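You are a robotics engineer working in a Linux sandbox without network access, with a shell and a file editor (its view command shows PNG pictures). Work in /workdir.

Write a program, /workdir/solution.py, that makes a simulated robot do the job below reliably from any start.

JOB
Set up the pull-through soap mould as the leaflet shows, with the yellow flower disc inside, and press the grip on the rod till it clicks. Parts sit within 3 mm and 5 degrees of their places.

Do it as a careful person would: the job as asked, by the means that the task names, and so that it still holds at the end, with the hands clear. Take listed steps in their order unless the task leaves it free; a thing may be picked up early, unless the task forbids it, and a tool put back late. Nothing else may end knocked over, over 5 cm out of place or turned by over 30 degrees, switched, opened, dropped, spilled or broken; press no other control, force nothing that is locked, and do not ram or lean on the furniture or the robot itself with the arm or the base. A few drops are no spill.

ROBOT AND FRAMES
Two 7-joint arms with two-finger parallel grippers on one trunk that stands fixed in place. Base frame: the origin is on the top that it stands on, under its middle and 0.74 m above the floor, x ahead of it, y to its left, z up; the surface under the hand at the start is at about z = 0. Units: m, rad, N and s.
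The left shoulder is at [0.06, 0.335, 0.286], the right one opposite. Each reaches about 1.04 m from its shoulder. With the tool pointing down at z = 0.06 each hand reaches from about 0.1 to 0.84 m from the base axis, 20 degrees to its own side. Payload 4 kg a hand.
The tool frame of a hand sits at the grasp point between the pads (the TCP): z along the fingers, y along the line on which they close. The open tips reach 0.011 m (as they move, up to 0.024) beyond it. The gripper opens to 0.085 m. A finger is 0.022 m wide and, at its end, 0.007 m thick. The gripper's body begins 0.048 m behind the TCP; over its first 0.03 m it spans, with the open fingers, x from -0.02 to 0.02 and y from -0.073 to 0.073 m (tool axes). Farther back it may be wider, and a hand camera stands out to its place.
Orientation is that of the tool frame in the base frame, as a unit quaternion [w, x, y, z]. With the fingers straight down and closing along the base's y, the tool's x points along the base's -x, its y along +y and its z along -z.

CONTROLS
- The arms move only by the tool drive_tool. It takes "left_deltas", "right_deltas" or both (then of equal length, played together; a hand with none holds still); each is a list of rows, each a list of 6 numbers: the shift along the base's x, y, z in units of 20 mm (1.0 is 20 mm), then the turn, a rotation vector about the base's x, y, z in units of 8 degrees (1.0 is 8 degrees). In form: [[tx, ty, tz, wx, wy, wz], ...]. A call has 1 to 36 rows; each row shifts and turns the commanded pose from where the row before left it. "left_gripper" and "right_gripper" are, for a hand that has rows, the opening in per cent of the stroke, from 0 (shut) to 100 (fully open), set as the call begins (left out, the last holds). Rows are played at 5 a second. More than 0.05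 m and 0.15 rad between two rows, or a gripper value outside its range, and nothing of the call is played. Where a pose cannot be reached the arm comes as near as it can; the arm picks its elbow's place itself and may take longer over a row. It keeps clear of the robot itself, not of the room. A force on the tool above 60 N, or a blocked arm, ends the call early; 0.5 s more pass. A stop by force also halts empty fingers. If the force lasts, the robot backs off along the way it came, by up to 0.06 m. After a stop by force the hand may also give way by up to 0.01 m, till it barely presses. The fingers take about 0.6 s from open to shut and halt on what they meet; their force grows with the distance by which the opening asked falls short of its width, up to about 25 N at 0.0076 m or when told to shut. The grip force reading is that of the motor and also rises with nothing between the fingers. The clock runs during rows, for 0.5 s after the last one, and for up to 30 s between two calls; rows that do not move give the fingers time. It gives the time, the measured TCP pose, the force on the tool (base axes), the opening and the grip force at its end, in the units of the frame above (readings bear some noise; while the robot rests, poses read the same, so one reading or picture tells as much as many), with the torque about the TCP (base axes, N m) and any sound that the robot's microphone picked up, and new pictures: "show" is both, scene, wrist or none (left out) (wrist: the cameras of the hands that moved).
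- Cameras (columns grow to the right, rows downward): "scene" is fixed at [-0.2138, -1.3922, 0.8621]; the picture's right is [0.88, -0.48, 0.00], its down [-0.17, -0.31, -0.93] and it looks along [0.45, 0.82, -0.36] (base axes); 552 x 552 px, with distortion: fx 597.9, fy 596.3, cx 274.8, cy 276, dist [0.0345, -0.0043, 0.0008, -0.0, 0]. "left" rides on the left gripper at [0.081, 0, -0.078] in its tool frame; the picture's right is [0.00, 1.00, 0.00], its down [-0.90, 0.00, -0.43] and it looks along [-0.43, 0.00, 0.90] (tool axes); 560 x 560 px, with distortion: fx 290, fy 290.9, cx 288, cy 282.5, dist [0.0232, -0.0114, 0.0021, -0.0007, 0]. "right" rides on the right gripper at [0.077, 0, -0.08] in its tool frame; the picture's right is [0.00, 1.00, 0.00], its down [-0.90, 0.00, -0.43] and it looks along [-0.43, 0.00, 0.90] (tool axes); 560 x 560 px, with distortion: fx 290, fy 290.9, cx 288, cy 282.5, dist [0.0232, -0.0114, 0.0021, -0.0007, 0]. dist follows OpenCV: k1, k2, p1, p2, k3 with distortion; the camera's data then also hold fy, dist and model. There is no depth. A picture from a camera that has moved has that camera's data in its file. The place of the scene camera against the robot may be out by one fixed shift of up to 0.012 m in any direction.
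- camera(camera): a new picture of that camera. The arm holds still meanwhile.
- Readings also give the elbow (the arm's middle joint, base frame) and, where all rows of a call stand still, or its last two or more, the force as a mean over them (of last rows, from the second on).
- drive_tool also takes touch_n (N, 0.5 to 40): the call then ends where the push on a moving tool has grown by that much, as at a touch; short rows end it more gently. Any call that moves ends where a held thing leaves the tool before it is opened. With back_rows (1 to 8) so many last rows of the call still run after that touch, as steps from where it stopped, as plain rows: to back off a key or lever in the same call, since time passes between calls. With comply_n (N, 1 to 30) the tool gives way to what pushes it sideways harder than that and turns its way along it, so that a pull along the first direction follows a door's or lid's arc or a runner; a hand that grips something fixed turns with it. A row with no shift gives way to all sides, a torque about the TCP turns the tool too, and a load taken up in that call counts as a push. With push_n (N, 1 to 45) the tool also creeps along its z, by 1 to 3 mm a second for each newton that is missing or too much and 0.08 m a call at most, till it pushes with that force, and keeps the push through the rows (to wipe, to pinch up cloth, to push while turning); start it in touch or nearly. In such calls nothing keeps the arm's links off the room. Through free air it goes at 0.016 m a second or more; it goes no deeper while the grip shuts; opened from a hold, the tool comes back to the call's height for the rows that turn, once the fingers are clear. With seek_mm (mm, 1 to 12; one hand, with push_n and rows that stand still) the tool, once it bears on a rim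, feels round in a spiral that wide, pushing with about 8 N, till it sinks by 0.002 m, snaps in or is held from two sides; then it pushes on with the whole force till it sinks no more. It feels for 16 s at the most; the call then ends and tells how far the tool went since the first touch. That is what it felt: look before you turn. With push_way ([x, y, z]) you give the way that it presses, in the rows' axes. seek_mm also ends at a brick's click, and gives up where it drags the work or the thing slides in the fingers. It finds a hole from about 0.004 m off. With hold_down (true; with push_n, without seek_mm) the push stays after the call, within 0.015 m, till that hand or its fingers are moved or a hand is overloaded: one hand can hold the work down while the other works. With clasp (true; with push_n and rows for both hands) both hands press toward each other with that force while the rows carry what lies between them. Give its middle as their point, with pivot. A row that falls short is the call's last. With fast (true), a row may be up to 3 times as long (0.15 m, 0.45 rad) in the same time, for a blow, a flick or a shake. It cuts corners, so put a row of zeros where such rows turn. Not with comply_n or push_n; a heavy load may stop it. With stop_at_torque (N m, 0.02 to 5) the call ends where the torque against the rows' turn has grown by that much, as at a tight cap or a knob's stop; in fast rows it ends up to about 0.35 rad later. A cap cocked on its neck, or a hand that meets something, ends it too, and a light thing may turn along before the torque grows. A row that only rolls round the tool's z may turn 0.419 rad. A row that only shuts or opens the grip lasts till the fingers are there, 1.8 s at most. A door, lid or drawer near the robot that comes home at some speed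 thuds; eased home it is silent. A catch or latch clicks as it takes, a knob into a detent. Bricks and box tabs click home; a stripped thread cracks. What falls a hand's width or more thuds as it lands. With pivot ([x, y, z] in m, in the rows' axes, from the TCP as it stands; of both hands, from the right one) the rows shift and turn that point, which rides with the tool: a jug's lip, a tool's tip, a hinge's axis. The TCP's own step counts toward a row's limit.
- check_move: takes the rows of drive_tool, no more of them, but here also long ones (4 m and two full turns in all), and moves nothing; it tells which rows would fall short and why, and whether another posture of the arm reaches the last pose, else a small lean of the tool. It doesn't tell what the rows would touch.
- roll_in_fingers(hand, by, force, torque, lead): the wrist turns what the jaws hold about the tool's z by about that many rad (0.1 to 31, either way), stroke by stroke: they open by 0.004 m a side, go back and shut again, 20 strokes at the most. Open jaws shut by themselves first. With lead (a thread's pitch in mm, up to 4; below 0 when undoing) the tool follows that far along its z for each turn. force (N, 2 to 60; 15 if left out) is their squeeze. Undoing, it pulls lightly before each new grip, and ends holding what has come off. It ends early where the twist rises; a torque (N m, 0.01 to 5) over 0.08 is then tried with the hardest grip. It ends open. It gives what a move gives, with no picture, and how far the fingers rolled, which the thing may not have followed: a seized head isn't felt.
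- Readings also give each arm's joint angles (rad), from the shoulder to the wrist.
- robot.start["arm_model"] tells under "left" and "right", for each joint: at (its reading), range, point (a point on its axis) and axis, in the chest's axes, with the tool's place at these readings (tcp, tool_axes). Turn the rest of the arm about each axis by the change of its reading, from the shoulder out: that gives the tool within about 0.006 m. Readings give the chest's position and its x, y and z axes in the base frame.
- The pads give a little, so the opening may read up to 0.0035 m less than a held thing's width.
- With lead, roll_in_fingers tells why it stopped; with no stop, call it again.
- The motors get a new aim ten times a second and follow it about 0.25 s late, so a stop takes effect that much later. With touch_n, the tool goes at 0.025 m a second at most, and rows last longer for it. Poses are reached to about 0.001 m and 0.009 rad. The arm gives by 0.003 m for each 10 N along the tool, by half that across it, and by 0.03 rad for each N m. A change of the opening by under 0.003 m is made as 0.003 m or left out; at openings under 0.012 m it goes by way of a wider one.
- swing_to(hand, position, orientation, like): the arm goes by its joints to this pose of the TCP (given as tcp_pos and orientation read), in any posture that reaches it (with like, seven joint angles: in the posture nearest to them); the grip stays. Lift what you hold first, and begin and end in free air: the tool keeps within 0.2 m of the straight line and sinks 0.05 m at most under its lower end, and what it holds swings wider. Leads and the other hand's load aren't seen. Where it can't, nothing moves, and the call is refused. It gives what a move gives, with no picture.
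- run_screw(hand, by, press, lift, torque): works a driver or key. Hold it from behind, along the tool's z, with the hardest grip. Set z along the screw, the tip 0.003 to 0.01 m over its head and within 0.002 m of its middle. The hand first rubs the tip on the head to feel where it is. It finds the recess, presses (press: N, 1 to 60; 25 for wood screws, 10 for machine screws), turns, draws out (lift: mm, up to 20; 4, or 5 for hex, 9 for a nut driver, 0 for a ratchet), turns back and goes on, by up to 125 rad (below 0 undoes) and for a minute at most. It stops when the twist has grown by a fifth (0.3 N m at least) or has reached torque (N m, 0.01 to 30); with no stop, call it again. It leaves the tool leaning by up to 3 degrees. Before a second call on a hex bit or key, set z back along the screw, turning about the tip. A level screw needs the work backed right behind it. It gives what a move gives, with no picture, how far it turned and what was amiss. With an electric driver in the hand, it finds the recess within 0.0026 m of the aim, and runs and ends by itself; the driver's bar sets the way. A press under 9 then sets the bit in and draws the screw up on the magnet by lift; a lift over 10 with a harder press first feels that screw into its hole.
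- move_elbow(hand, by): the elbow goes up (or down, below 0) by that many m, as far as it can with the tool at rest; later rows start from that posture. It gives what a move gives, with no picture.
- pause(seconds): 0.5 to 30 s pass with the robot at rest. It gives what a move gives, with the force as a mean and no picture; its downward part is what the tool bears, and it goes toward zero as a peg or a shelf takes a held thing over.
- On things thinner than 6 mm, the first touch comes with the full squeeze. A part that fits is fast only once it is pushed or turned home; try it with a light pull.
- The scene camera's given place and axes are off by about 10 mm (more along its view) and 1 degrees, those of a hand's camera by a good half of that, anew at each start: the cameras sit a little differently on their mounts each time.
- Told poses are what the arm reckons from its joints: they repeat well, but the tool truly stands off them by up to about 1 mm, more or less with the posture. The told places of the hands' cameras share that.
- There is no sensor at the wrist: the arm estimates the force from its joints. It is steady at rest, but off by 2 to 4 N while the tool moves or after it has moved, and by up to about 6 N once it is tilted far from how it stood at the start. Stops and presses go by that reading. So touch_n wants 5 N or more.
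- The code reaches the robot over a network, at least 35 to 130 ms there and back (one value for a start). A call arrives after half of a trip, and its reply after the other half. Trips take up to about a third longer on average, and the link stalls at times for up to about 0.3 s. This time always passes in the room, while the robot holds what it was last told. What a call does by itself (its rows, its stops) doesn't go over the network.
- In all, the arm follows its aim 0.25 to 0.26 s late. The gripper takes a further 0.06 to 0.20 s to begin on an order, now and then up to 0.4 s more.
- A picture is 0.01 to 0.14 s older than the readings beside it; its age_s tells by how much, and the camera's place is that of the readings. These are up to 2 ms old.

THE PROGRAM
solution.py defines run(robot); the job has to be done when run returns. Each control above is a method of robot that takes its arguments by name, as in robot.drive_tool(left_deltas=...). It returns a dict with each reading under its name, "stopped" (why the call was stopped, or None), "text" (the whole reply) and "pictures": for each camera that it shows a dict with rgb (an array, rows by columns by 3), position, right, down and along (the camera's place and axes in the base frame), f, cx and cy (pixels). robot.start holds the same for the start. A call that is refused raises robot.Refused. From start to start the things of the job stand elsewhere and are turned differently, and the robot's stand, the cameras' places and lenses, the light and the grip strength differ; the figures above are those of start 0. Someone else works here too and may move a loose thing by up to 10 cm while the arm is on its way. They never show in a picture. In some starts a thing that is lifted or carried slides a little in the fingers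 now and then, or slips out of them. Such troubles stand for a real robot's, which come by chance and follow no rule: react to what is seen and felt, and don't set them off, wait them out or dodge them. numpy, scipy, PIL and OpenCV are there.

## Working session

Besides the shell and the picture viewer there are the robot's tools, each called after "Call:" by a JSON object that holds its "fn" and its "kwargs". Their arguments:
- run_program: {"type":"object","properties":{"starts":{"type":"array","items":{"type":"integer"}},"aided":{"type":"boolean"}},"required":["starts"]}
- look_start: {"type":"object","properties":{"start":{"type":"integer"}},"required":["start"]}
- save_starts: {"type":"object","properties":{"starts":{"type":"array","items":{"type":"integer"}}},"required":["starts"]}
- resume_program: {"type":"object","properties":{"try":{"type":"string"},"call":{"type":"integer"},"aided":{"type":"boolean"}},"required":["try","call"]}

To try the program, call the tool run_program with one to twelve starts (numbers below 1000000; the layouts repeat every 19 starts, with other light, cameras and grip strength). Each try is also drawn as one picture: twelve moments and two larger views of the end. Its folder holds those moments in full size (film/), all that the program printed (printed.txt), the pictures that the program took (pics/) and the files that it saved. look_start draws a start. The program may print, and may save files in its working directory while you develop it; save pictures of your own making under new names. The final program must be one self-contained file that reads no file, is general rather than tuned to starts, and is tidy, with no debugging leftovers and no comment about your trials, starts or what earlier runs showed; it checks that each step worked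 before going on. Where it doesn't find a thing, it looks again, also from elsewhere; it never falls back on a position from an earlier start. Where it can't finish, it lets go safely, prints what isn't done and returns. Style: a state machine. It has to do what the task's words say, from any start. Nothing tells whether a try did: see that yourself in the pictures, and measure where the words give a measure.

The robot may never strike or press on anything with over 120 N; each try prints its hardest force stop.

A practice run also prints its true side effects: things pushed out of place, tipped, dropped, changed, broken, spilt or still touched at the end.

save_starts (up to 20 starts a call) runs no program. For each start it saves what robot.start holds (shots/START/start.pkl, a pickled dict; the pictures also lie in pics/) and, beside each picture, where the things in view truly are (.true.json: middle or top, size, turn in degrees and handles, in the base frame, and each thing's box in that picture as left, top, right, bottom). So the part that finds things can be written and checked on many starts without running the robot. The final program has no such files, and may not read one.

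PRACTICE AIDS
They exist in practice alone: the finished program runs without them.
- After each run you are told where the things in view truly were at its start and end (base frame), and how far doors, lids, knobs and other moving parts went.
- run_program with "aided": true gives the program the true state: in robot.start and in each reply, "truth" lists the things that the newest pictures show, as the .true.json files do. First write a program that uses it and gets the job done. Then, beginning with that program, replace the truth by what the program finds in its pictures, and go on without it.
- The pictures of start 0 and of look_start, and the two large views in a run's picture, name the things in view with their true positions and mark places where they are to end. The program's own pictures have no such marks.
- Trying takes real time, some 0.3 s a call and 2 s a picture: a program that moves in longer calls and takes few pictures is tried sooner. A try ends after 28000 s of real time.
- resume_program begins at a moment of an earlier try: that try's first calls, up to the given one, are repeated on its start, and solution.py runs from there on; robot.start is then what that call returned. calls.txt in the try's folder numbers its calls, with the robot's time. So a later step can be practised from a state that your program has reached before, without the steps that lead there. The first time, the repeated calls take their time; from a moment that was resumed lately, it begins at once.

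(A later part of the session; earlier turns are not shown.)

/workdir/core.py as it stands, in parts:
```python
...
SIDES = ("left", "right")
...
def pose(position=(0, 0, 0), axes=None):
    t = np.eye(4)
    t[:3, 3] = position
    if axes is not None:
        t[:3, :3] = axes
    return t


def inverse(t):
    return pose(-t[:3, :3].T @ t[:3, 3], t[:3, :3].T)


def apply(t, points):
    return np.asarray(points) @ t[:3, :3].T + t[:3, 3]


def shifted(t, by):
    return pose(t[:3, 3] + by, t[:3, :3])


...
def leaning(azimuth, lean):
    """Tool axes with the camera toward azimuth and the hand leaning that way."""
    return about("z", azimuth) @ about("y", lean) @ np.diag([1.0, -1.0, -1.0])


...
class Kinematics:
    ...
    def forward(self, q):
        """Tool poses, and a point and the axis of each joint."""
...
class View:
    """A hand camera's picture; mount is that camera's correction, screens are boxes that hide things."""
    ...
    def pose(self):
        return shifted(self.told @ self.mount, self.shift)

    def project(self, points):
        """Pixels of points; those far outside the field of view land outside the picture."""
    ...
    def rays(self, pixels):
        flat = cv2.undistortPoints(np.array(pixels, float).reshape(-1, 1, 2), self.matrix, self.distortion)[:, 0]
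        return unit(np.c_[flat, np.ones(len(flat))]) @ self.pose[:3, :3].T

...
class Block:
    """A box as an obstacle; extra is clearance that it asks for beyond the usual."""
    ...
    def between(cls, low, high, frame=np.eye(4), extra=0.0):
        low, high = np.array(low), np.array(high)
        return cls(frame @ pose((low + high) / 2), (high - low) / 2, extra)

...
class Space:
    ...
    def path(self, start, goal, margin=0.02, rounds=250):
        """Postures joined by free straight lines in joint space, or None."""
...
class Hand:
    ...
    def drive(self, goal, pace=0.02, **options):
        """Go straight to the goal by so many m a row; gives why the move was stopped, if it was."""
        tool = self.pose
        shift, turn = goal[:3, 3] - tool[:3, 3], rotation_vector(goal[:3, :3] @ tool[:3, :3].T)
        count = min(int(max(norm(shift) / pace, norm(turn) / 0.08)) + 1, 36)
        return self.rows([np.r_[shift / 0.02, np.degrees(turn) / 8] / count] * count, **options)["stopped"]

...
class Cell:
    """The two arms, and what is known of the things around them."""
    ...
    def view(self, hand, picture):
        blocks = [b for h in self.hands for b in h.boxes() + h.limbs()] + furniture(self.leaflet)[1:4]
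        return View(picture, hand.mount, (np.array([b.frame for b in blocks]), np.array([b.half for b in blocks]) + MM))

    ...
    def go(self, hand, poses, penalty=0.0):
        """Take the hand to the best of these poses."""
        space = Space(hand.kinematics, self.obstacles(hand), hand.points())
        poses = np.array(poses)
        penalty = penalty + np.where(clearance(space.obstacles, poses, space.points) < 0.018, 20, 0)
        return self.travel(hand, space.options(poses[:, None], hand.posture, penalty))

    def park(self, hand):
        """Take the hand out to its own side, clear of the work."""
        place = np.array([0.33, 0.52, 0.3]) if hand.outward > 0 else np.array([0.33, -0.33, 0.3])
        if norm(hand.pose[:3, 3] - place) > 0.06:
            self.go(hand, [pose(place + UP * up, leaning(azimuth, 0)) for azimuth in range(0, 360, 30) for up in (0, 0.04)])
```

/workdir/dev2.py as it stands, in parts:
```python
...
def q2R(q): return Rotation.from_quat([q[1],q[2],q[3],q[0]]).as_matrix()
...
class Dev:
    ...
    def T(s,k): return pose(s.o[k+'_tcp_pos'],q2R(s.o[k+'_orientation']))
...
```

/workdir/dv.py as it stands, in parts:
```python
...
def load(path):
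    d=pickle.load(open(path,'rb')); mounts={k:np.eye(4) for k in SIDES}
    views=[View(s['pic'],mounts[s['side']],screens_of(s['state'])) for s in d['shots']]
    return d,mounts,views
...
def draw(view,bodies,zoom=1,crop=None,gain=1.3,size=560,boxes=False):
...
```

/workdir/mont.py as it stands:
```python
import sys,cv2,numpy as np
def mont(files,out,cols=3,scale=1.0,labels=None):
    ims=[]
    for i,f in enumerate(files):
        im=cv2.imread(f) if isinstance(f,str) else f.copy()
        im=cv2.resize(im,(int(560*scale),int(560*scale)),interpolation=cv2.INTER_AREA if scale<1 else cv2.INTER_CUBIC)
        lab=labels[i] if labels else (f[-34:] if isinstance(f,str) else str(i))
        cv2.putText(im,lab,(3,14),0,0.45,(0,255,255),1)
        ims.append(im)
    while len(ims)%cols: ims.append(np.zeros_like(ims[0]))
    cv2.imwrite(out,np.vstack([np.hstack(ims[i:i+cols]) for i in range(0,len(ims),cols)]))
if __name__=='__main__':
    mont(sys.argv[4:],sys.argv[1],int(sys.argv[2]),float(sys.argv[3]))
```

Call:
{"fn": "run_program", "kwargs": {"starts": [19,20], "aided": true}}

```text
start 19: the program ran to its end; ended at 44 s after 19 calls; force stops 0; side effects: none; picture: runs/009_start19/film.png
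truly, at the start (base frame, m): column mould foot middle [0.231, 0.078, 0.028], turned -116.0 degrees; mould end cap middle [0.393, 0.075, 0.023], turned -171.0 degrees; pull rod middle [0.424, -0.093, 0.032], turned 0.0 degrees; flower pattern disc middle [0.428, 0.385, 0.015], turned -42.0 degrees; mould pipe middle [0.202, 0.25, 0.069], turned 103.0 degrees; guide collar middle [0.23, -0.053, 0.018], turned 87.0 degrees; pouring spout middle [0.334, -0.06, 0.033], turned -29.0 degrees; rod grip middle [0.44, 0.14, 0.022], turned 12.0 degrees; leaflet middle [0.577, 0.046, 0.133], turned -89.0 degrees; column mould kit board middle [0.33, 0.085, 0.018], turned -90.0 degrees; star pattern disc middle [0.285, 0.188, 0.018], turned -90.0 degrees; wheel pattern disc middle [0.285, 0.332, 0.018], turned -90.0 degrees; leaflet middle [0.556, 0.085, 0.773], turned 90.0 degrees
truly, at the end (base frame, m): column mould foot middle [0.231, 0.078, 0.028], turned -116.0 degrees; mould end cap middle [0.393, 0.075, 0.023], turned -171.0 degrees; pull rod middle [0.424, -0.093, 0.032], turned 0.0 degrees; flower pattern disc middle [0.428, 0.385, 0.015], turned -42.0 degrees; mould pipe middle [0.202, 0.25, 0.069], turned 103.0 degrees; guide collar middle [0.23, -0.053, 0.018], turned 87.0 degrees; pouring spout middle [0.334, -0.06, 0.033], turned -29.0 degrees; rod grip middle [0.44, 0.14, 0.022], turned 12.0 degrees; wheel pattern disc middle [0.285, 0.332, 0.018], turned -90.0 degrees; star pattern disc middle [0.285, 0.188, 0.018], turned -90.0 degrees
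left 180 0 [0.25 0.26 0.3 ] [ 1.2 -0.3  0.6  2.1  0.1  1.3  2.6] 7.6 4.8
left 270 0 [0.33 0.16 0.26] [0.7 0.1 0.1 1.9 0.  1.1 1. ] 13.2 8.4
left 0 there is no free way for the left arm
left 60 6 [0.38 0.33 0.22] [-0.3  0.3  0.   1.9 -0.4  1.2 -0.8] 20.2 13.2
right 180 0 [ 0.25 -0.08  0.3 ] [ 0.7  0.1 -0.1  1.8 -0.   1.3  2.3] 28.6 18.6
right 270 0 [0.33 0.01 0.26] [ 0.9  0.4 -0.   1.6  0.   1.2  0.6] 34.3 22.7
right 0 there is no free way for the right arm
right 60 6 [ 0.38 -0.16  0.22] [ 0.2  0.2  0.   2.  -0.5  1.  -1.2] 41.5 27.6

start 20: the program crashed; ended at 1 s after 1 calls; force stops 0; side effects: none; picture: runs/009_start20/film.png
truly, at the start (base frame, m): column mould foot middle [0.17, -0.073, 0.027], turned 91.0 degrees; mould end cap middle [0.357, 0.213, 0.023], turned 165.0 degrees; pull rod middle [0.38, -0.039, 0.032], turned 1.0 degrees; flower pattern disc middle [0.282, 0.321, 0.018], turned 2.0 degrees; mould pipe middle [0.382, 0.419, 0.069], turned 94.0 degrees; guide collar middle [0.21, 0.027, 0.018], turned -94.0 degrees; pouring spout middle [0.302, -0.174, 0.019], turned 50.0 degrees; rod grip middle [0.361, 0.118, 0.022], turned -176.0 degrees; leaflet middle [0.53, 0.135, 0.133], turned -90.0 degrees; column mould kit board middle [0.282, 0.137, 0.018], turned -89.0 degrees; star pattern disc middle [0.235, 0.239, 0.018], turned -89.0 degrees; wheel pattern disc middle [0.232, 0.383, 0.018], turned -89.0 degrees
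truly, at the end (base frame, m): column mould foot middle [0.17, -0.073, 0.027], turned 91.0 degrees; mould end cap middle [0.357, 0.213, 0.023], turned 165.0 degrees; pull rod middle [0.38, -0.039, 0.032], turned 1.0 degrees; flower pattern disc middle [0.282, 0.321, 0.018], turned 2.0 degrees; mould pipe middle [0.382, 0.419, 0.069], turned 94.0 degrees; guide collar middle [0.21, 0.027, 0.018], turned -94.0 degrees; pouring spout middle [0.302, -0.174, 0.019], turned 50.0 degrees; rod grip middle [0.361, 0.118, 0.022], turned -176.0 degrees; leaflet middle [0.53, 0.135, 0.133], turned -90.0 degrees; column mould kit board middle [0.282, 0.137, 0.018], turned -89.0 degrees; star pattern disc middle [0.235, 0.239, 0.018], turned -89.0 degrees; wheel pattern disc middle [0.232, 0.383, 0.018], turned -89.0 degrees
Traceback (most recent call last):
  File "solution.py", line 17, in run
    C.park(C.hands[1])
    ~~~~~~^^^^^^^^^^^^
  File "/workdir/core.py", line 871, in park
    self.go(hand, [pose(place + UP * up, leaning(azimuth, 0)) for azimuth in range(0, 360, 30) for up in (0, 0.04)])
    ~~~~~~~^^^^^^^^^^^^^^^^^^^^^^^^^^^^^^^^^^^^^^^^^^^^^^^^^^^^^^^^^^^^^^^^^^^^^^^^^^^^^^^^^^^^^^^^^^^^^^^^^^^^^^^^^
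  File "/workdir/core.py", line 865, in go
    return self.travel(hand, space.options(poses[:, None], hand.posture, penalty))
           ~~~~~~~~~~~^^^^^^^^^^^^^^^^^^^^^^^^^^^^^^^^^^^^^^^^^^^^^^^^^^^^^^^^^^^^
  File "/workdir/core.py", line 856, in travel
    hand.swing_along(path)
    ~~~~~~~~~~~~~~~~^^^^^^
  File "/workdir/core.py", line 801, in swing_along
    raise Trouble(f"the {self.side} arm was stopped: {stopped}")
core.Trouble: the right arm was stopped: stopped (right hand): the arm was blocked; the commanded pose is now the measured one
```

View /workdir/runs/009_start20/film.png

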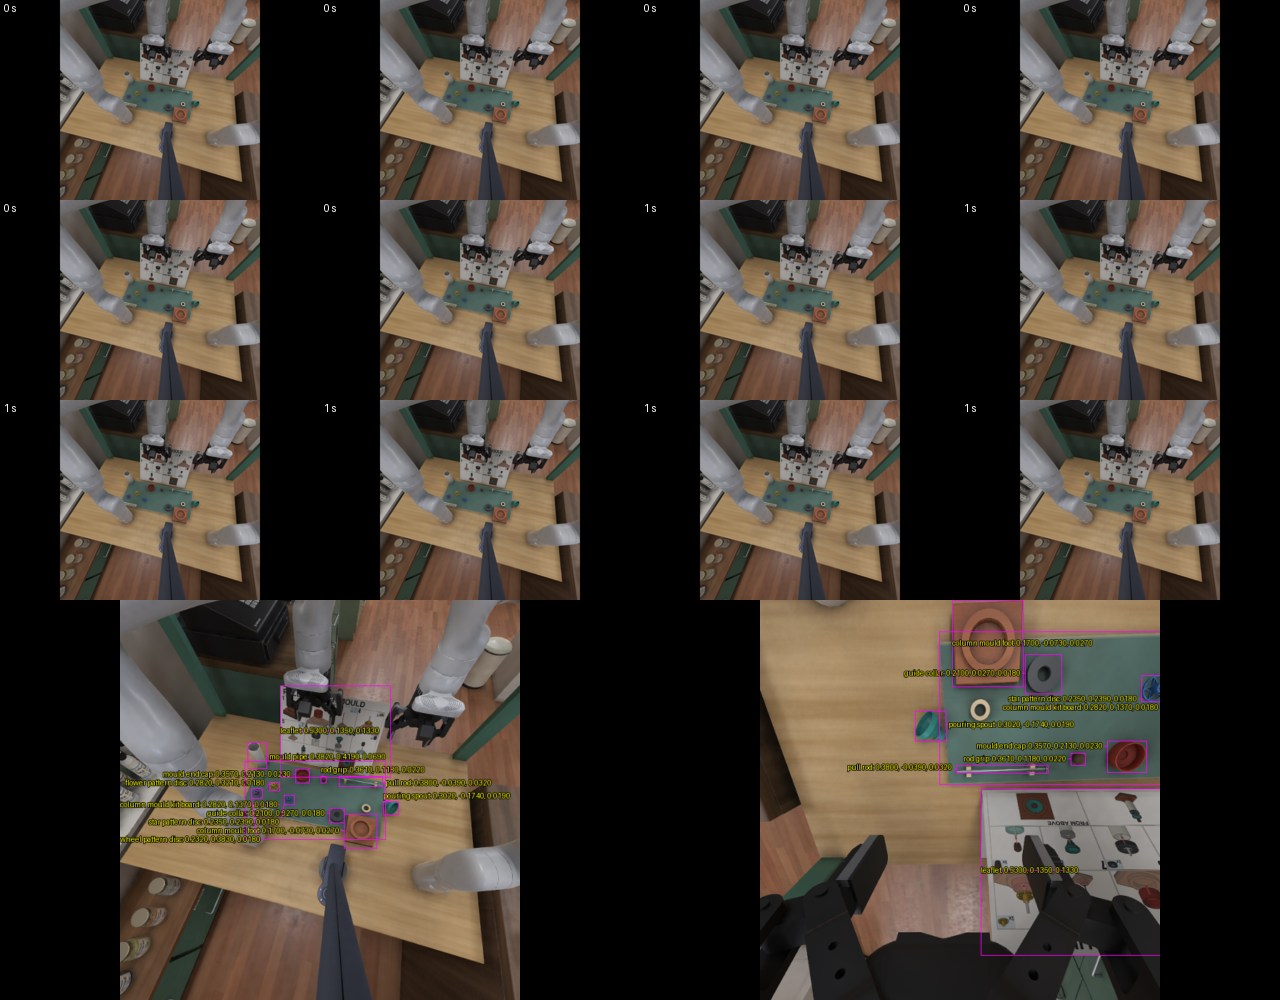

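```bash
cd /workdir && cat runs/009_start20/calls.txt; ls runs/009_start20 runs/009_start20/film; python3 - <<'E'
from core import *
import pickle
class R: pass
for s in range(19):
    r=R(); r.start=pickle.load(open(f'shots/{s}/start.pkl','rb'))
    print(s,r.start['left_joint angles'],r.start['left_elbow'],r.start['right_joint angles'],r.start['right_elbow'])
r.start=pickle.load(open(f'shots/1/start.pkl','rb'))
C=Cell(r); C.leaflet=pose([0.433,0.135,0])
h=C.hands[1]
def sw(path): print(np.round(path,2)); print(np.round(h.kinematics.forward(np.array(path))[0][:,:3,3],3))
h.swing_along=sw
C.park(h)
E
```

```text
1 1.4 s swing_to
runs/009_start20:
calls.txt
film
film.png
pics
printed.txt
solution.py

runs/009_start20/film:
00_0s.png
01_0s.png
02_0s.png
03_0s.png
04_0s.png
05_0s.png
06_1s.png
07_1s.png
08_1s.png
09_1s.png
10_1s.png
11_1s.png
0 [-0.07, 0.099, -0.38, 1.569, 0.037, 1.478, 2.827] [0.0991, 0.339, 0.7049] [0.576, 0.271, -0.18, 1.573, 0.051, 1.302, 2.379] [0.157, -0.274, 0.692]
1 [0.45, -0.005, -0.044, 1.77, 0.0, 1.377, 2.644] [0.0599, 0.3362, 0.7069] [0.278, 0.065, -0.302, 1.602, 0.019, 1.475, 2.562] [0.086, -0.329, 0.706]
2 [0.054, 0.389, 0.682, 1.688, -0.265, 1.157, -2.438] [0.224, 0.3281, 0.6729] [0.911, 0.518, 0.009, 1.398, -0.005, 1.227, 2.239] [0.1923, -0.169, 0.651]
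3 [-0.061, 0.11, -0.351, 1.749, 0.04, 1.29, 2.843] [0.1032, 0.3379, 0.704] [0.496, 0.218, -0.246, 1.429, 0.052, 1.501, 2.403] [0.1419, -0.292, 0.6969]
4 [-0.744, 0.483, -1.127, 1.778, 0.469, 1.183, 2.616] [0.194, 0.4651, 0.6609] [0.534, 0.319, -0.223, 1.724, 0.077, 1.107, 2.36] [0.1759, -0.2678, 0.6861]
5 [-0.51, 0.112, -0.833, 1.63, 0.084, 1.436, 2.81] [0.093, 0.357, 0.704] [0.36, 0.185, -0.363, 1.478, 0.065, 1.491, 2.423] [0.1321, -0.3089, 0.7]
6 [-0.164, 0.319, -0.709, 1.731, 0.223, 1.175, 2.534] [0.1849, 0.358, 0.6871] [0.384, 0.194, -0.344, 1.468, 0.065, 1.494, 2.414] [0.135, -0.3059, 0.6991]
7 [-0.368, 0.059, -0.588, 1.768, 0.037, 1.325, 2.911] [0.0768, 0.3439, 0.7062] [0.707, 0.33, -0.079, 1.513, 0.026, 1.3, 2.354] [0.1668, -0.2461, 0.684]
8 [0.017, 0.021, -0.173, 1.691, 0.003, 1.429, 2.951] [0.0681, 0.335, 0.7071] [0.632, 0.33, -0.145, 1.621, 0.051, 1.197, 2.354] [0.1722, -0.2539, 0.6841]
9 [-0.192, 0.298, -0.712, 1.738, 0.209, 1.182, 2.564] [0.1761, 0.3599, 0.689] [0.405, 0.204, -0.335, 1.449, 0.066, 1.503, 2.409] [0.1391, -0.3019, 0.698]
10 [-0.915, 0.506, -1.335, 1.758, 0.513, 1.295, 2.601] [0.1728, 0.4941, 0.6569] [0.597, 0.279, -0.176, 1.499, 0.049, 1.368, 2.365] [0.1579, -0.2699, 0.691]
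11 [-0.689, 0.483, -1.557, 1.52, 0.483, 1.607, 2.297] [0.199, 0.46, 0.6611] [0.192, 0.12, -0.461, 1.553, 0.056, 1.48, 2.487] [0.1081, -0.3268, 0.7038]
12 [2.218, -0.642, 1.4, 1.93, 0.644, 1.384, 2.143] [0.217, 0.521, 0.626] [0.469, 0.3, -0.278, 1.752, 0.091, 1.1, 2.367] [0.1718, -0.2789, 0.688]
13 [0.091, 0.044, 0.264, 1.679, -0.01, 1.421, -2.967] [0.0801, 0.3341, 0.706] [0.799, 0.335, 0.014, 1.321, -0.005, 1.487, 2.354] [0.1609, -0.234, 0.683]
14 [0.628, 0.134, 0.831, 1.806, -0.105, 1.246, -2.909] [0.113, 0.3, 0.7021] [0.834, 0.356, 0.04, 1.335, -0.014, 1.447, 2.346] [0.1629, -0.2249, 0.68]
15 [-2.035, -0.813, -0.934, 1.974, -0.628, 1.698, -1.944] [0.1912, 0.05, 0.5712] [0.834, 0.443, 0.0, 1.522, 0.002, 1.176, 2.309] [0.1861, -0.2, 0.666]
16 [-1.157, 0.51, -1.525, 1.796, 0.524, 1.353, 2.653] [0.1298, 0.518, 0.6558] [0.698, 0.337, -0.084, 1.562, 0.03, 1.243, 2.354] [0.1691, -0.2449, 0.683]
17 [-0.44, 0.182, -0.819, 1.773, 0.138, 1.246, 2.728] [0.1209, 0.3667, 0.7009] [0.201, 0.143, -0.478, 1.543, 0.066, 1.471, 2.461] [0.1168, -0.3251, 0.7029]
18 [0.026, 0.058, 0.386, 1.611, -0.021, 1.477, -2.78] [0.086, 0.335, 0.706] [0.908, 0.485, 0.012, 1.33, -0.007, 1.325, 2.248] [0.1852, -0.1779, 0.658]
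[[ 0.28  0.06 -0.3   1.6   0.02  1.48  2.56]
 [ 0.38 -0.09 -0.1   2.45 -0.44  1.06  2.46]
 [-0.   -0.07  0.    1.95  0.    1.26  2.62]]
[[ 0.345 -0.15   0.367]
 [ 0.108 -0.174  0.201]
 [ 0.33  -0.33   0.3  ]]
```

```bash
cd /workdir && python3 - <<'E'
from dv import *
import json
for s in range(19):
    st=pickle.load(open(f'shots/{s}/start.pkl','rb'))
    print(s,st['pictures']['scene']['position'],[(t['centre']) for t in st.get('truth',json.load(open(f'shots/{s}/pics/000_scene.true.json'))['things']) if t['name'] in('leaflet','column mould kit board')])
st=pickle.load(open('shots/0/start.pkl','rb')); v=View(st['pictures']['scene'],np.eye(4))
def lev(v,u,z):
    r=v.rays([u])[0]; e=v.pose[:3,3]; return np.round(e+r*(z-e[2])/r[2],3)
print(lev(v,(379,180),0.64),lev(v,(472,170),0.64),lev(v,(204,129),0.64))
print('table corner',lev(v,(450,440),0.0), 'post',lev(v,(432,438),0))
d,mounts,views=load('runs/008_start7/data.pkl')
v=views[22]
for u in ((135,505),(300,494),(558,472)): print([lev(v,u,z) for z in (0.61,0.62)])
print([t for t in d['start']['truth'] if t['name'] in('leaflet','column mould kit board')])
cv2.imwrite('v/b.png',cv2.resize(v.image[:,:,::-1],None,fx=1.5,fy=1.5))
E
cat > solution.py <<'E'
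import sys; sys.path.insert(0,'/workdir')
from core import *
def run(robot):
    C=Cell(robot); C.leaflet=pose([0.433,0.135,0]); h=C.hands[1]
    c=h.call
    def call(n,**k):
        r=c(n,**k); print(n,k); print(r['text']); return r
    h.call=call
    try: C.park(h)
    except Trouble as e: print(e)
E
```

```text
0 [-0.2138 -1.3922  0.8621] [[0.577, 0.046, 0.133], [0.33, 0.085, 0.018], [0.556, 0.085, 0.773]]
1 [-0.0976  0.0207  0.7747] [[0.53, 0.135, 0.133], [0.282, 0.137, 0.018]]
2 [-0.0821  0.0285  0.7884] [[0.323, 0.175, 0.018], [0.584, 0.162, 0.133]]
3 [-0.282  -1.5335  0.5943] [[0.58, 0.085, 0.133], [0.329, 0.063, 0.018], [0.556, 0.085, 0.773]]
4 [-0.097   0.0189  0.7748] [[0.524, 0.081, 0.133], [0.28, 0.085, 0.018]]
5 [-0.2787 -1.3779  0.6397] [[0.578, 0.084, 0.133], [0.33, 0.085, 0.018], [0.556, 0.085, 0.773]]
6 [-0.0823  0.0115  0.7844] [[0.58, 0.085, 0.133], [0.329, 0.071, 0.018], [0.556, 0.085, 0.773]]
7 [-0.0836  0.0268  0.7867] [[0.58, 0.135, 0.133], [0.33, 0.135, 0.018]]
8 [-0.4508 -1.9321  0.7995] [[0.325, 0.114, 0.018], [0.573, 0.12, 0.133], [0.556, 0.135, 0.773]]
9 [-1.0644 -2.1991  0.7745] [[0.581, 0.067, 0.133], [0.325, 0.078, 0.018], [0.556, 0.085, 0.773]]
10 [-0.1187 -1.0941  0.7037] [[0.58, 0.085, 0.133], [0.325, 0.073, 0.018]]
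11 [ 0.0517 -0.6807  0.613 ] [[0.582, 0.063, 0.133], [0.33, 0.085, 0.018]]
12 [-0.0928  0.0077  0.776 ] [[0.53, 0.085, 0.133], [0.28, 0.085, 0.018]]
13 [-1.1746 -1.877   1.3395] [[0.58, 0.135, 0.133], [0.33, 0.134, 0.018], [0.556, 0.135, 0.773]]
14 [-0.0841  0.0373  0.79  ] [[0.58, 0.17, 0.133], [0.322, 0.171, 0.018]]
15 [-0.0816  0.0227  0.7872] [[0.535, 0.118, 0.133], [0.272, 0.135, 0.018]]
16 [-0.0876  0.0348  0.7861] [[0.573, 0.159, 0.133], [0.305, 0.165, 0.018]]
17 [-0.9272 -2.1181  1.3113] [[0.58, 0.085, 0.133], [0.334, 0.084, 0.018]]
18 [-0.0862  0.0345  0.7871] [[0.33, 0.185, 0.018], [0.578, 0.174, 0.133]]
[ 0.467 -0.543  0.64 ] [ 0.682 -0.556  0.64 ] [0.471 0.29  0.64 ]
table corner [ 0.715 -0.554  0.   ] post [ 0.683 -0.529  0.   ]
[array([ 0.637, -0.224,  0.61 ]), array([ 0.654, -0.228,  0.62 ])]
[array([ 0.624, -0.042,  0.61 ]), array([ 0.64 , -0.039,  0.62 ])]
[array([0.612, 0.304, 0.61 ]), array([0.628, 0.324, 0.62 ])]
[{'name': 'leaflet', 'centre': [0.58, 0.135, 0.133], 'size': [0.42, 0.193, 0.265], 'yaw': -90.0, 'tilt': 0, 'foot_top_z': [0.0, 0.265]}, {'name': 'column mould kit board', 'centre': [0.33, 0.135, 0.018], 'size': [0.58, 0.26, 0.036], 'yaw': -90.0, 'tilt': 0, 'foot_top_z': [0.0, 0.036]}][ WARN:0@0.348] global loadsave.cpp:1063 imwrite_ Unsupported depth image for selected encoder is fallbacked to CV_8U.
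```

Call:
{"fn": "run_program", "kwargs": {"starts": [20], "aided": true}}

```text
start 20: the program ran to its end; ended at 5 s after 2 calls; force stops 0; side effects: none; picture: runs/010_start20/film.png
truly, at the start (base frame, m): column mould foot middle [0.17, -0.073, 0.027], turned 91.0 degrees; mould end cap middle [0.357, 0.213, 0.023], turned 165.0 degrees; pull rod middle [0.38, -0.039, 0.032], turned 1.0 degrees; flower pattern disc middle [0.282, 0.321, 0.018], turned 2.0 degrees; mould pipe middle [0.382, 0.419, 0.069], turned 94.0 degrees; guide collar middle [0.21, 0.027, 0.018], turned -94.0 degrees; pouring spout middle [0.302, -0.174, 0.019], turned 50.0 degrees; rod grip middle [0.361, 0.118, 0.022], turned -176.0 degrees; leaflet middle [0.53, 0.135, 0.133], turned -90.0 degrees; column mould kit board middle [0.282, 0.137, 0.018], turned -89.0 degrees; star pattern disc middle [0.235, 0.239, 0.018], turned -89.0 degrees; wheel pattern disc middle [0.232, 0.383, 0.018], turned -89.0 degrees
truly, at the end (base frame, m): column mould foot middle [0.17, -0.073, 0.027], turned 91.0 degrees; mould end cap middle [0.357, 0.213, 0.023], turned 165.0 degrees; pull rod middle [0.38, -0.039, 0.032], turned 1.0 degrees; flower pattern disc middle [0.282, 0.321, 0.018], turned 2.0 degrees; mould pipe middle [0.382, 0.419, 0.069], turned 94.0 degrees; guide collar middle [0.21, 0.027, 0.018], turned -94.0 degrees; pouring spout middle [0.302, -0.174, 0.019], turned 50.0 degrees; rod grip middle [0.361, 0.118, 0.022], turned -176.0 degrees; leaflet middle [0.53, 0.135, 0.133], turned -90.0 degrees; column mould kit board middle [0.282, 0.137, 0.018], turned -89.0 degrees; star pattern disc middle [0.235, 0.239, 0.018], turned -89.0 degrees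; wheel pattern disc middle [0.232, 0.383, 0.018], turned -89.0 degrees
swing_to {'hand': 'right', 'position': [0.10781941726905153, -0.17393495792730507, 0.20086252687325606], 'like': [0.3796200789679518, -0.08330720527555038, -0.10085449018281503, 2.45073, -0.4422051508146846, 1.0611862789082895, 2.456609708276893], 'orientation': [-0.20987926199775125, 0.2317933741336997, 0.9475997138537101, 0.06540114215639188]}
t: 3.2
left_tcp_pos: [0.3474, 0.1446, 0.3668]
left_orientation: [0.0, -0.001, 1.0, 0.0]
left_force: [0.2, 0.5, -0.3]
left_torque: [-0.07, 0.04, 0.0]
left_opening: 0.0852
left_gripper_force: 0.0
left_joint angles: [0.138, 0.091, -0.475, 1.583, 0.04, 1.477, 2.525]
left_elbow: [0.0962, 0.3311, 0.705]
right_tcp_pos: [0.1072, -0.1738, 0.2011]
right_orientation: [-0.209, 0.233, 0.948, 0.065]
right_force: [1.3, 3.1, 0.0]
right_torque: [-0.47, 0.14, 0.22]
right_opening: 0.0852
right_gripper_force: 0.0
right_joint angles: [0.379, -0.087, -0.106, 2.45, -0.442, 1.063, 2.449]
right_elbow: [0.0271, -0.3489, 0.705]
the right forearm leant on something, up to 14 N
chest position: [-0.0001, 0.0, 0.286]
chest axes: [[1.0, 0.0, 0.0], [0.0, 1.0, 0.0], [0.0, 0.0, 1.0]]
head pan, tilt: [0.237, 1.141]
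swing_to {'hand': 'right', 'position': [0.3300000000000001, -0.32999999999999974, 0.2999999999999998], 'like': [-0.0023695425168976368, -0.06969525924469323, 0.002878011777965758, 1.9516788581396851, 0.0002707379257642742, 1.259481238436479, 2.6227300167597662], 'orientation': [-4.920476894195797e-16, 0.2588190451025207, 0.9659258262890682, 1.0795192734044893e-16]}
t: 5.3
left_tcp_pos: [0.3475, 0.1446, 0.3668]
left_orientation: [0.0, -0.001, 1.0, 0.0]
left_force: [0.1, 0.6, -0.2]
left_torque: [-0.07, 0.02, 0.0]
left_opening: 0.0852
left_gripper_force: 0.1
left_joint angles: [0.138, 0.091, -0.475, 1.583, 0.04, 1.477, 2.525]
left_elbow: [0.0962, 0.3311, 0.705]
right_tcp_pos: [0.3297, -0.3297, 0.3]
right_orientation: [-0.002, 0.259, 0.966, 0.0]
right_force: [1.9, 0.4, -1.1]
right_torque: [-0.03, 0.37, -0.12]
right_opening: 0.0852
right_gripper_force: 0.1
right_joint angles: [0.019, -0.07, 0.024, 1.95, 0.0, 1.264, 2.623]
right_elbow: [0.0311, -0.336, 0.7059]
chest position: [-0.0001, 0.0, 0.286]
chest axes: [[1.0, 0.0, 0.0], [0.0, 1.0, 0.0], [0.0, 0.0, 1.0]]
head pan, tilt: [0.237, 1.141]
```

```bash
cd /workdir && cat > solution.py <<'E'
import sys; sys.path.insert(0,'/workdir')
from core import *
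import pickle
def run(robot):
    C=Cell(robot); C.leaflet=pose([0.433,0.135,0]); h=C.hands[0]; shots=[]
    print(robot.start['text'])
    def pic(h,tag):
        p=robot.camera(camera=h.side)['pictures'][h.side]
        v=C.view(h,p); shots.append(dict(side=h.side,pic=p,screens=v.screens,state={a:b for a,b in h.readings.items() if a not in('pictures','truth','arm_model')},tag=tag))
    h.drive(shifted(h.pose,[-0.06,0,0])); print(h.readings['text'][-200:])
    for p,az,ln in (((0.36,0.1,0.33),100,100),((0.33,0.1,0.33),125,110),((0.38,0.3,0.36),95,105),((0.38,0.42,0.36),-100,100),((0.33,0.45,0.38),-135,100)):
        try: C.go(h,[pose(p,leaning(az+a,ln+l)) for a in (0,10,-10) for l in (0,-10,-20)],np.array([a+l for a in (0,1,1) for l in (0,1,2)])); pic(h,'up'); print(h.readings['text'][-250:])
        except Trouble as e: print(e)
    pickle.dump(dict(shots=shots),open('data.pkl','wb'))
E
```

```text
(no output)
```

Call:
{"fn": "run_program", "kwargs": {"starts": [20]}}

```text
start 20: the program ran to its end; ended at 20 s after 11 calls; force stops 0; side effects: none; picture: runs/011_start20/film.png
truly, at the start (base frame, m): column mould foot middle [0.17, -0.073, 0.027], turned 91.0 degrees; mould end cap middle [0.357, 0.213, 0.023], turned 165.0 degrees; pull rod middle [0.38, -0.039, 0.032], turned 1.0 degrees; flower pattern disc middle [0.282, 0.321, 0.018], turned 2.0 degrees; mould pipe middle [0.382, 0.419, 0.069], turned 94.0 degrees; guide collar middle [0.21, 0.027, 0.018], turned -94.0 degrees; pouring spout middle [0.302, -0.174, 0.019], turned 50.0 degrees; rod grip middle [0.361, 0.118, 0.022], turned -176.0 degrees; leaflet middle [0.53, 0.135, 0.133], turned -90.0 degrees; column mould kit board middle [0.282, 0.137, 0.018],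 turned -89.0 degrees; star pattern disc middle [0.235, 0.239, 0.018], turned -89.0 degrees; wheel pattern disc middle [0.232, 0.383, 0.018], turned -89.0 degrees
truly, at the end (base frame, m): column mould foot middle [0.17, -0.073, 0.027], turned 91.0 degrees; mould end cap middle [0.357, 0.213, 0.023], turned 165.0 degrees; pull rod middle [0.38, -0.039, 0.032], turned 1.0 degrees; flower pattern disc middle [0.282, 0.321, 0.018], turned 2.0 degrees; mould pipe middle [0.382, 0.419, 0.069], turned 94.0 degrees; guide collar middle [0.21, 0.027, 0.018], turned -94.0 degrees; pouring spout middle [0.302, -0.174, 0.019], turned 50.0 degrees; rod grip middle [0.361, 0.118, 0.022], turned -176.0 degrees; wheel pattern disc middle [0.232, 0.383, 0.018], turned -89.0 degrees; star pattern disc middle [0.235, 0.239, 0.018], turned -89.0 degrees; column mould kit board middle [0.282, 0.137, 0.018], turned -89.0 degrees; leaflet middle [0.53, 0.135, 0.133], turned -90.0 degrees
t: 0.0
left_tcp_pos: [0.3474, 0.1446, 0.3668]
left_orientation: [0.0, -0.001, 1.0, 0.0]
left_force: [0.0, 0.0, 0.0]
left_torque: [0.0, 0.0, 0.0]
left_opening: 0.0852
left_gripper_force: 0.0
left_joint angles: [0.138, 0.091, -0.475, 1.583, 0.042, 1.478, 2.525]
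left_elbow: [0.0962, 0.3311, 0.705]
right_tcp_pos: [0.3578, -0.1146, 0.3667]
right_orientation: [0.0, 0.0, 1.0, 0.0]
right_force: [0.0, 0.0, 0.0]
right_torque: [0.0, 0.0, 0.0]
right_opening: 0.0852
right_gripper_force: 0.2
right_joint angles: [0.351, 0.145, -0.323, 1.518, 0.045, 1.487, 2.468]
right_elbow: [0.1171, -0.3149, 0.702]
chest position: [-0.0001, 0.0, 0.286]
chest axes: [[1.0, 0.0004, 0.0], [-0.0004, 1.0, 0.0], [0.0, 0.0, 1.0]]
head pan, tilt: [0.237, 1.141]
02]
left joints allow a turn about the tool's z of: [0.524, -5.585]
chest position: [-0.0001, 0.0, 0.286]
chest axes: [[1.0, 0.0, 0.0], [0.0, 1.0, 0.0], [0.0, 0.0, 1.0]]
head pan, tilt: [0.237, 1.141]
swing_to was refused: it found no way there; nothing moved
there is no free way for the left arm
2
right_joint angles: [0.351, 0.145, -0.323, 1.517, 0.047, 1.487, 2.468]
right_elbow: [0.1171, -0.3149, 0.702]
chest position: [-0.0001, 0.0, 0.286]
chest axes: [[1.0, 0.0001, 0.0], [-0.0001, 1.0, 0.0], [0.0, 0.0, 1.0]]
head pan, tilt: [0.237, 1.141]
swing_to was refused: it found no way there; nothing moved
there is no free way for the left arm
```

```bash
cd /workdir && cat runs/011_start20/calls.txt; cat >> dv.py <<'E'
def load2(path):
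    d=pickle.load(open(path,'rb')); mounts={k:np.eye(4) for k in SIDES}
    return d,mounts,[View(s['pic'],mounts[s['side']],s['screens']) for s in d['shots']]
def drawbox(im,view,f,h,col):
    c=np.array(list(itertools.product(*[(-a,a) for a in h]))); P=apply(f,c)
    for i,j in itertools.combinations(range(8),2):
        if (c[i]==c[j]).sum()==2:
            L=P[i]+(P[j]-P[i])*np.linspace(0,1,200)[:,None]; L=L[apply(inverse(view.pose),L)[:,2]>0.02]
            for u in view.project(L): cv2.circle(im,tuple(u.astype(int)),0,col,-1)
E
python3 - <<'E'
from dv import *
d,m,views=load2('runs/011_start20/data.pkl')
ims=[]
for v in views:
    im=draw(v,[],boxes=False); ims.append(im.copy())
    for f,h in list(zip(*v.screens))[-24:]: drawbox(im,v,f,h,(0,255,0))
    b=Block.between((0.417,-0.5,0.615),(0.63,0.7,0.64)); drawbox(im,v,b.frame,b.half,(255,0,255))
    ims.append(im); print(v.pose)
mont(ims,'v/a.png',2,1.4)
E
```

```text
1 1.4 s drive_tool
2 6.9 s swing_to
3 9.3 s swing_to
4 11.3 s swing_to
5 13.2 s swing_to
6 13.3 s camera
7 15.3 s swing_to
8 17.1 s swing_to
9 19.9 s swing_to
[[ 9.96004852e-01 -5.74013707e-02  6.84062642e-02  3.75100000e-01]
 [ 8.92982211e-02  6.43677342e-01 -7.60069278e-01  3.57700000e-01]
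 [-4.02543909e-04  7.63141247e-01  6.46231596e-01  2.65600000e-01]
 [ 0.00000000e+00  0.00000000e+00  0.00000000e+00  1.00000000e+00]]
```

View /workdir/v/a.png

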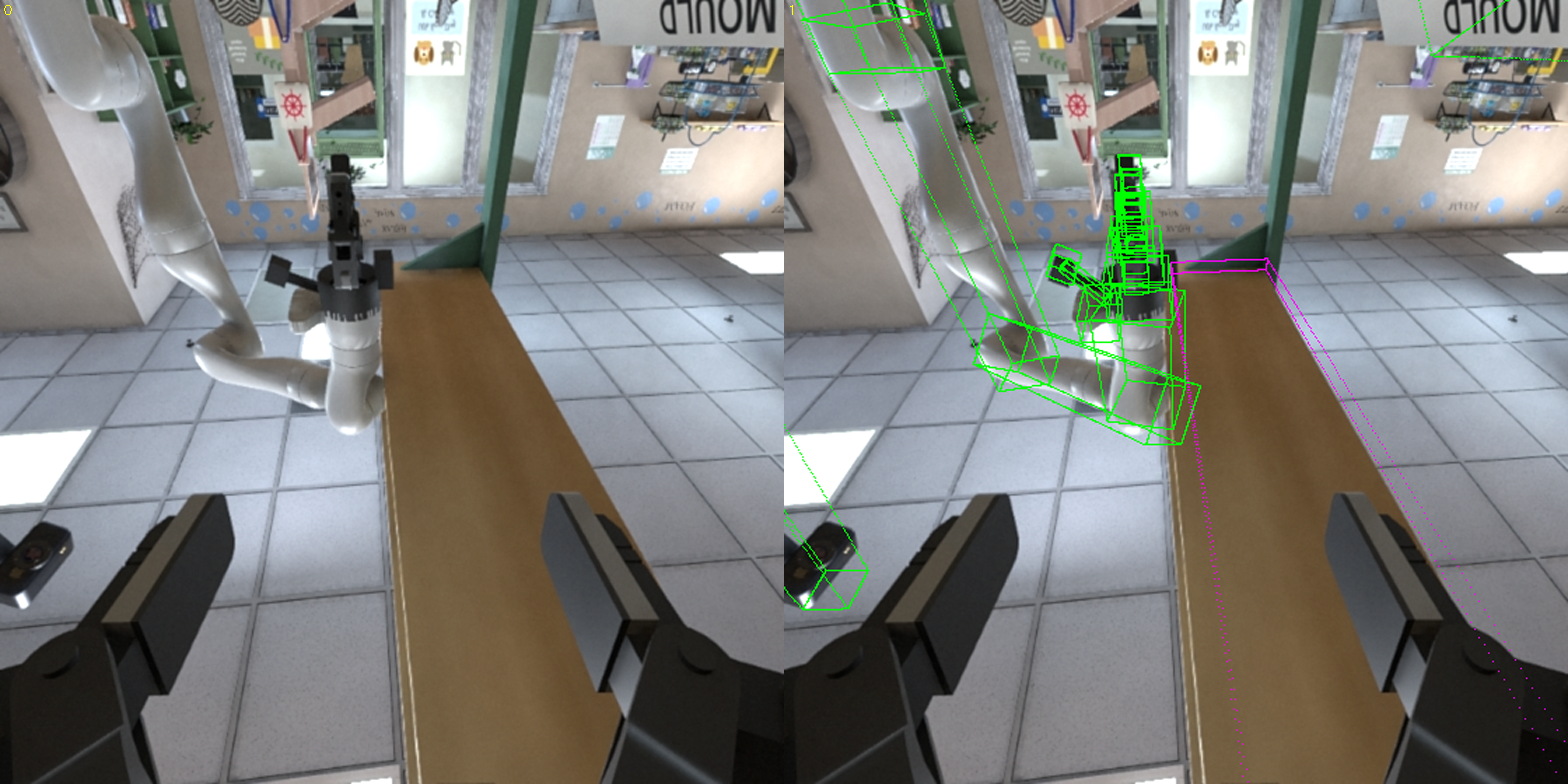

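```bash
cd /workdir && python3 - <<'E'
from dv import *
d,m,views=load2('runs/011_start20/data.pkl')
v=views[0]; st=d['shots'][0]['state']; T=pose(st['right_tcp_pos'],q2R(st['right_orientation']))
ims=[draw(v,[],4.2,apply(T,[0.02,0,-0.09]),gain=2.5,boxes=b) for b in (False,True)]
mont(ims,'v/a.png',2,1.3)
for u in ((275,300),(283,400),(296,555)):
    r=v.rays([u])[0]; e=v.pose[:3,3]; print(np.round(e+r*(0.62-e[2])/r[2],3))
for u in ((268,195),(280,180),(280,203),(268,178)):
    r=v.rays([u])[0]; e=v.pose[:3,3]; print(np.round(apply(inverse(T),e+r*(T[1,3]+0.015-e[1])/r[1]),3))
E
ls runs/006_start6/*.pkl | head -20
```

```text
[ 0.386 -0.014  0.62 ]
[0.386 0.171 0.62 ]
[0.386 0.314 0.62 ]
[-0.025  0.015 -0.097]
[-0.046  0.015 -0.073]
[-0.045  0.015 -0.112]
[-0.027  0.015 -0.07 ]
runs/006_start6/cap_bot.pkl
runs/006_start6/cap_obl.pkl
runs/006_start6/cap_own.pkl
runs/006_start6/cap_side.pkl
runs/006_start6/collar_bot.pkl
runs/006_start6/collar_obl.pkl
runs/006_start6/collar_own.pkl
runs/006_start6/collar_side.pkl
runs/006_start6/disc_bot.pkl
runs/006_start6/disc_obl.pkl
runs/006_start6/disc_own.pkl
runs/006_start6/disc_side.pkl
runs/006_start6/grip_bot.pkl
runs/006_start6/grip_obl.pkl
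runs/006_start6/grip_own.pkl
runs/006_start6/grip_side.pkl
runs/006_start6/pipe_bot.pkl
runs/006_start6/pipe_obl.pkl
runs/006_start6/pipe_own.pkl
runs/006_start6/pipe_side.pkl
```

View /workdir/v/a.png

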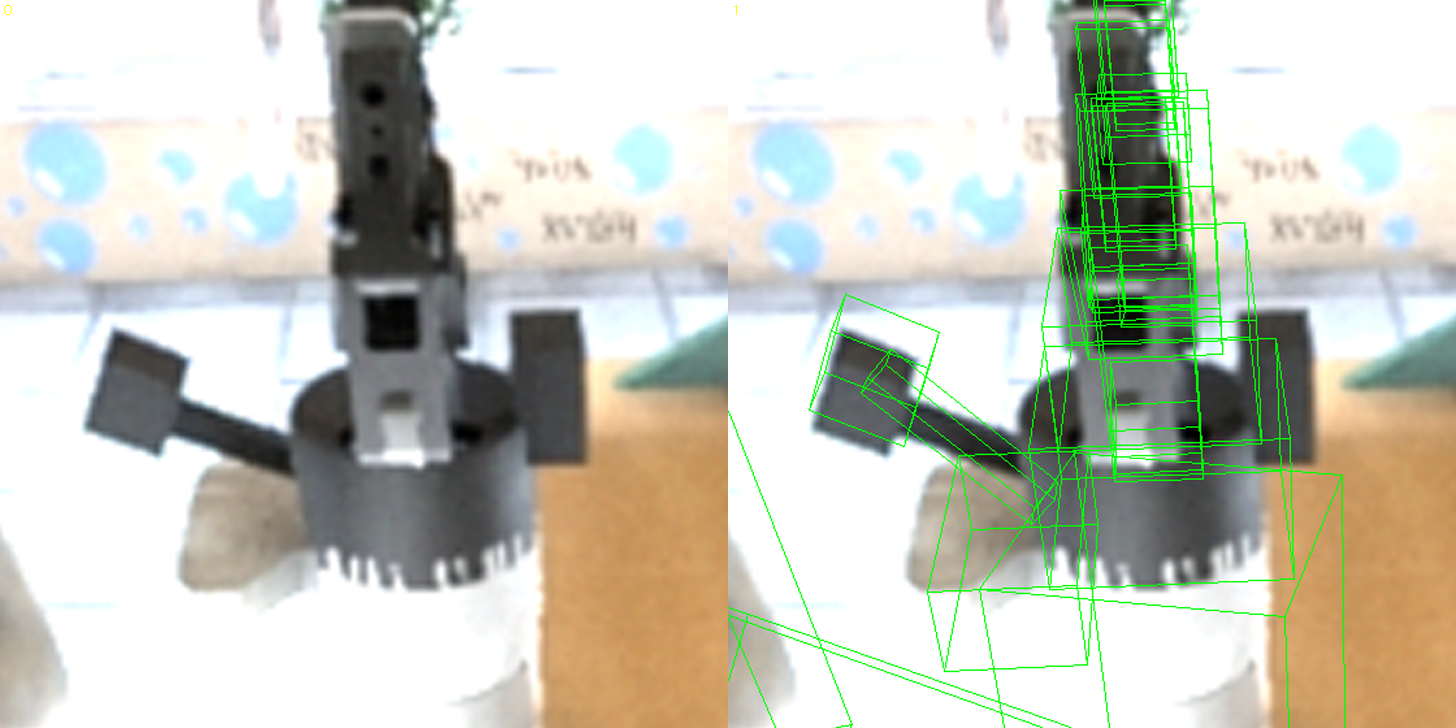

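```bash
cd /workdir && ls runs/006_start6/pics/*.png | wc -l; python3 - <<'E'
import cv2,glob
from mont import mont
f=sorted(glob.glob('runs/006_start6/film/*.png'))
ims=[cv2.convertScaleAbs(cv2.imread(x),alpha=1.8) for x in f[1:11:2]]
for s in (11,10,3): 
    im=cv2.imread(f'shots/{s}/pics/000_scene.png'); ims.append(cv2.convertScaleAbs(im,alpha=1.8))
mont(ims,'v/a.png',4,0.9)
E
```

```text
27
```

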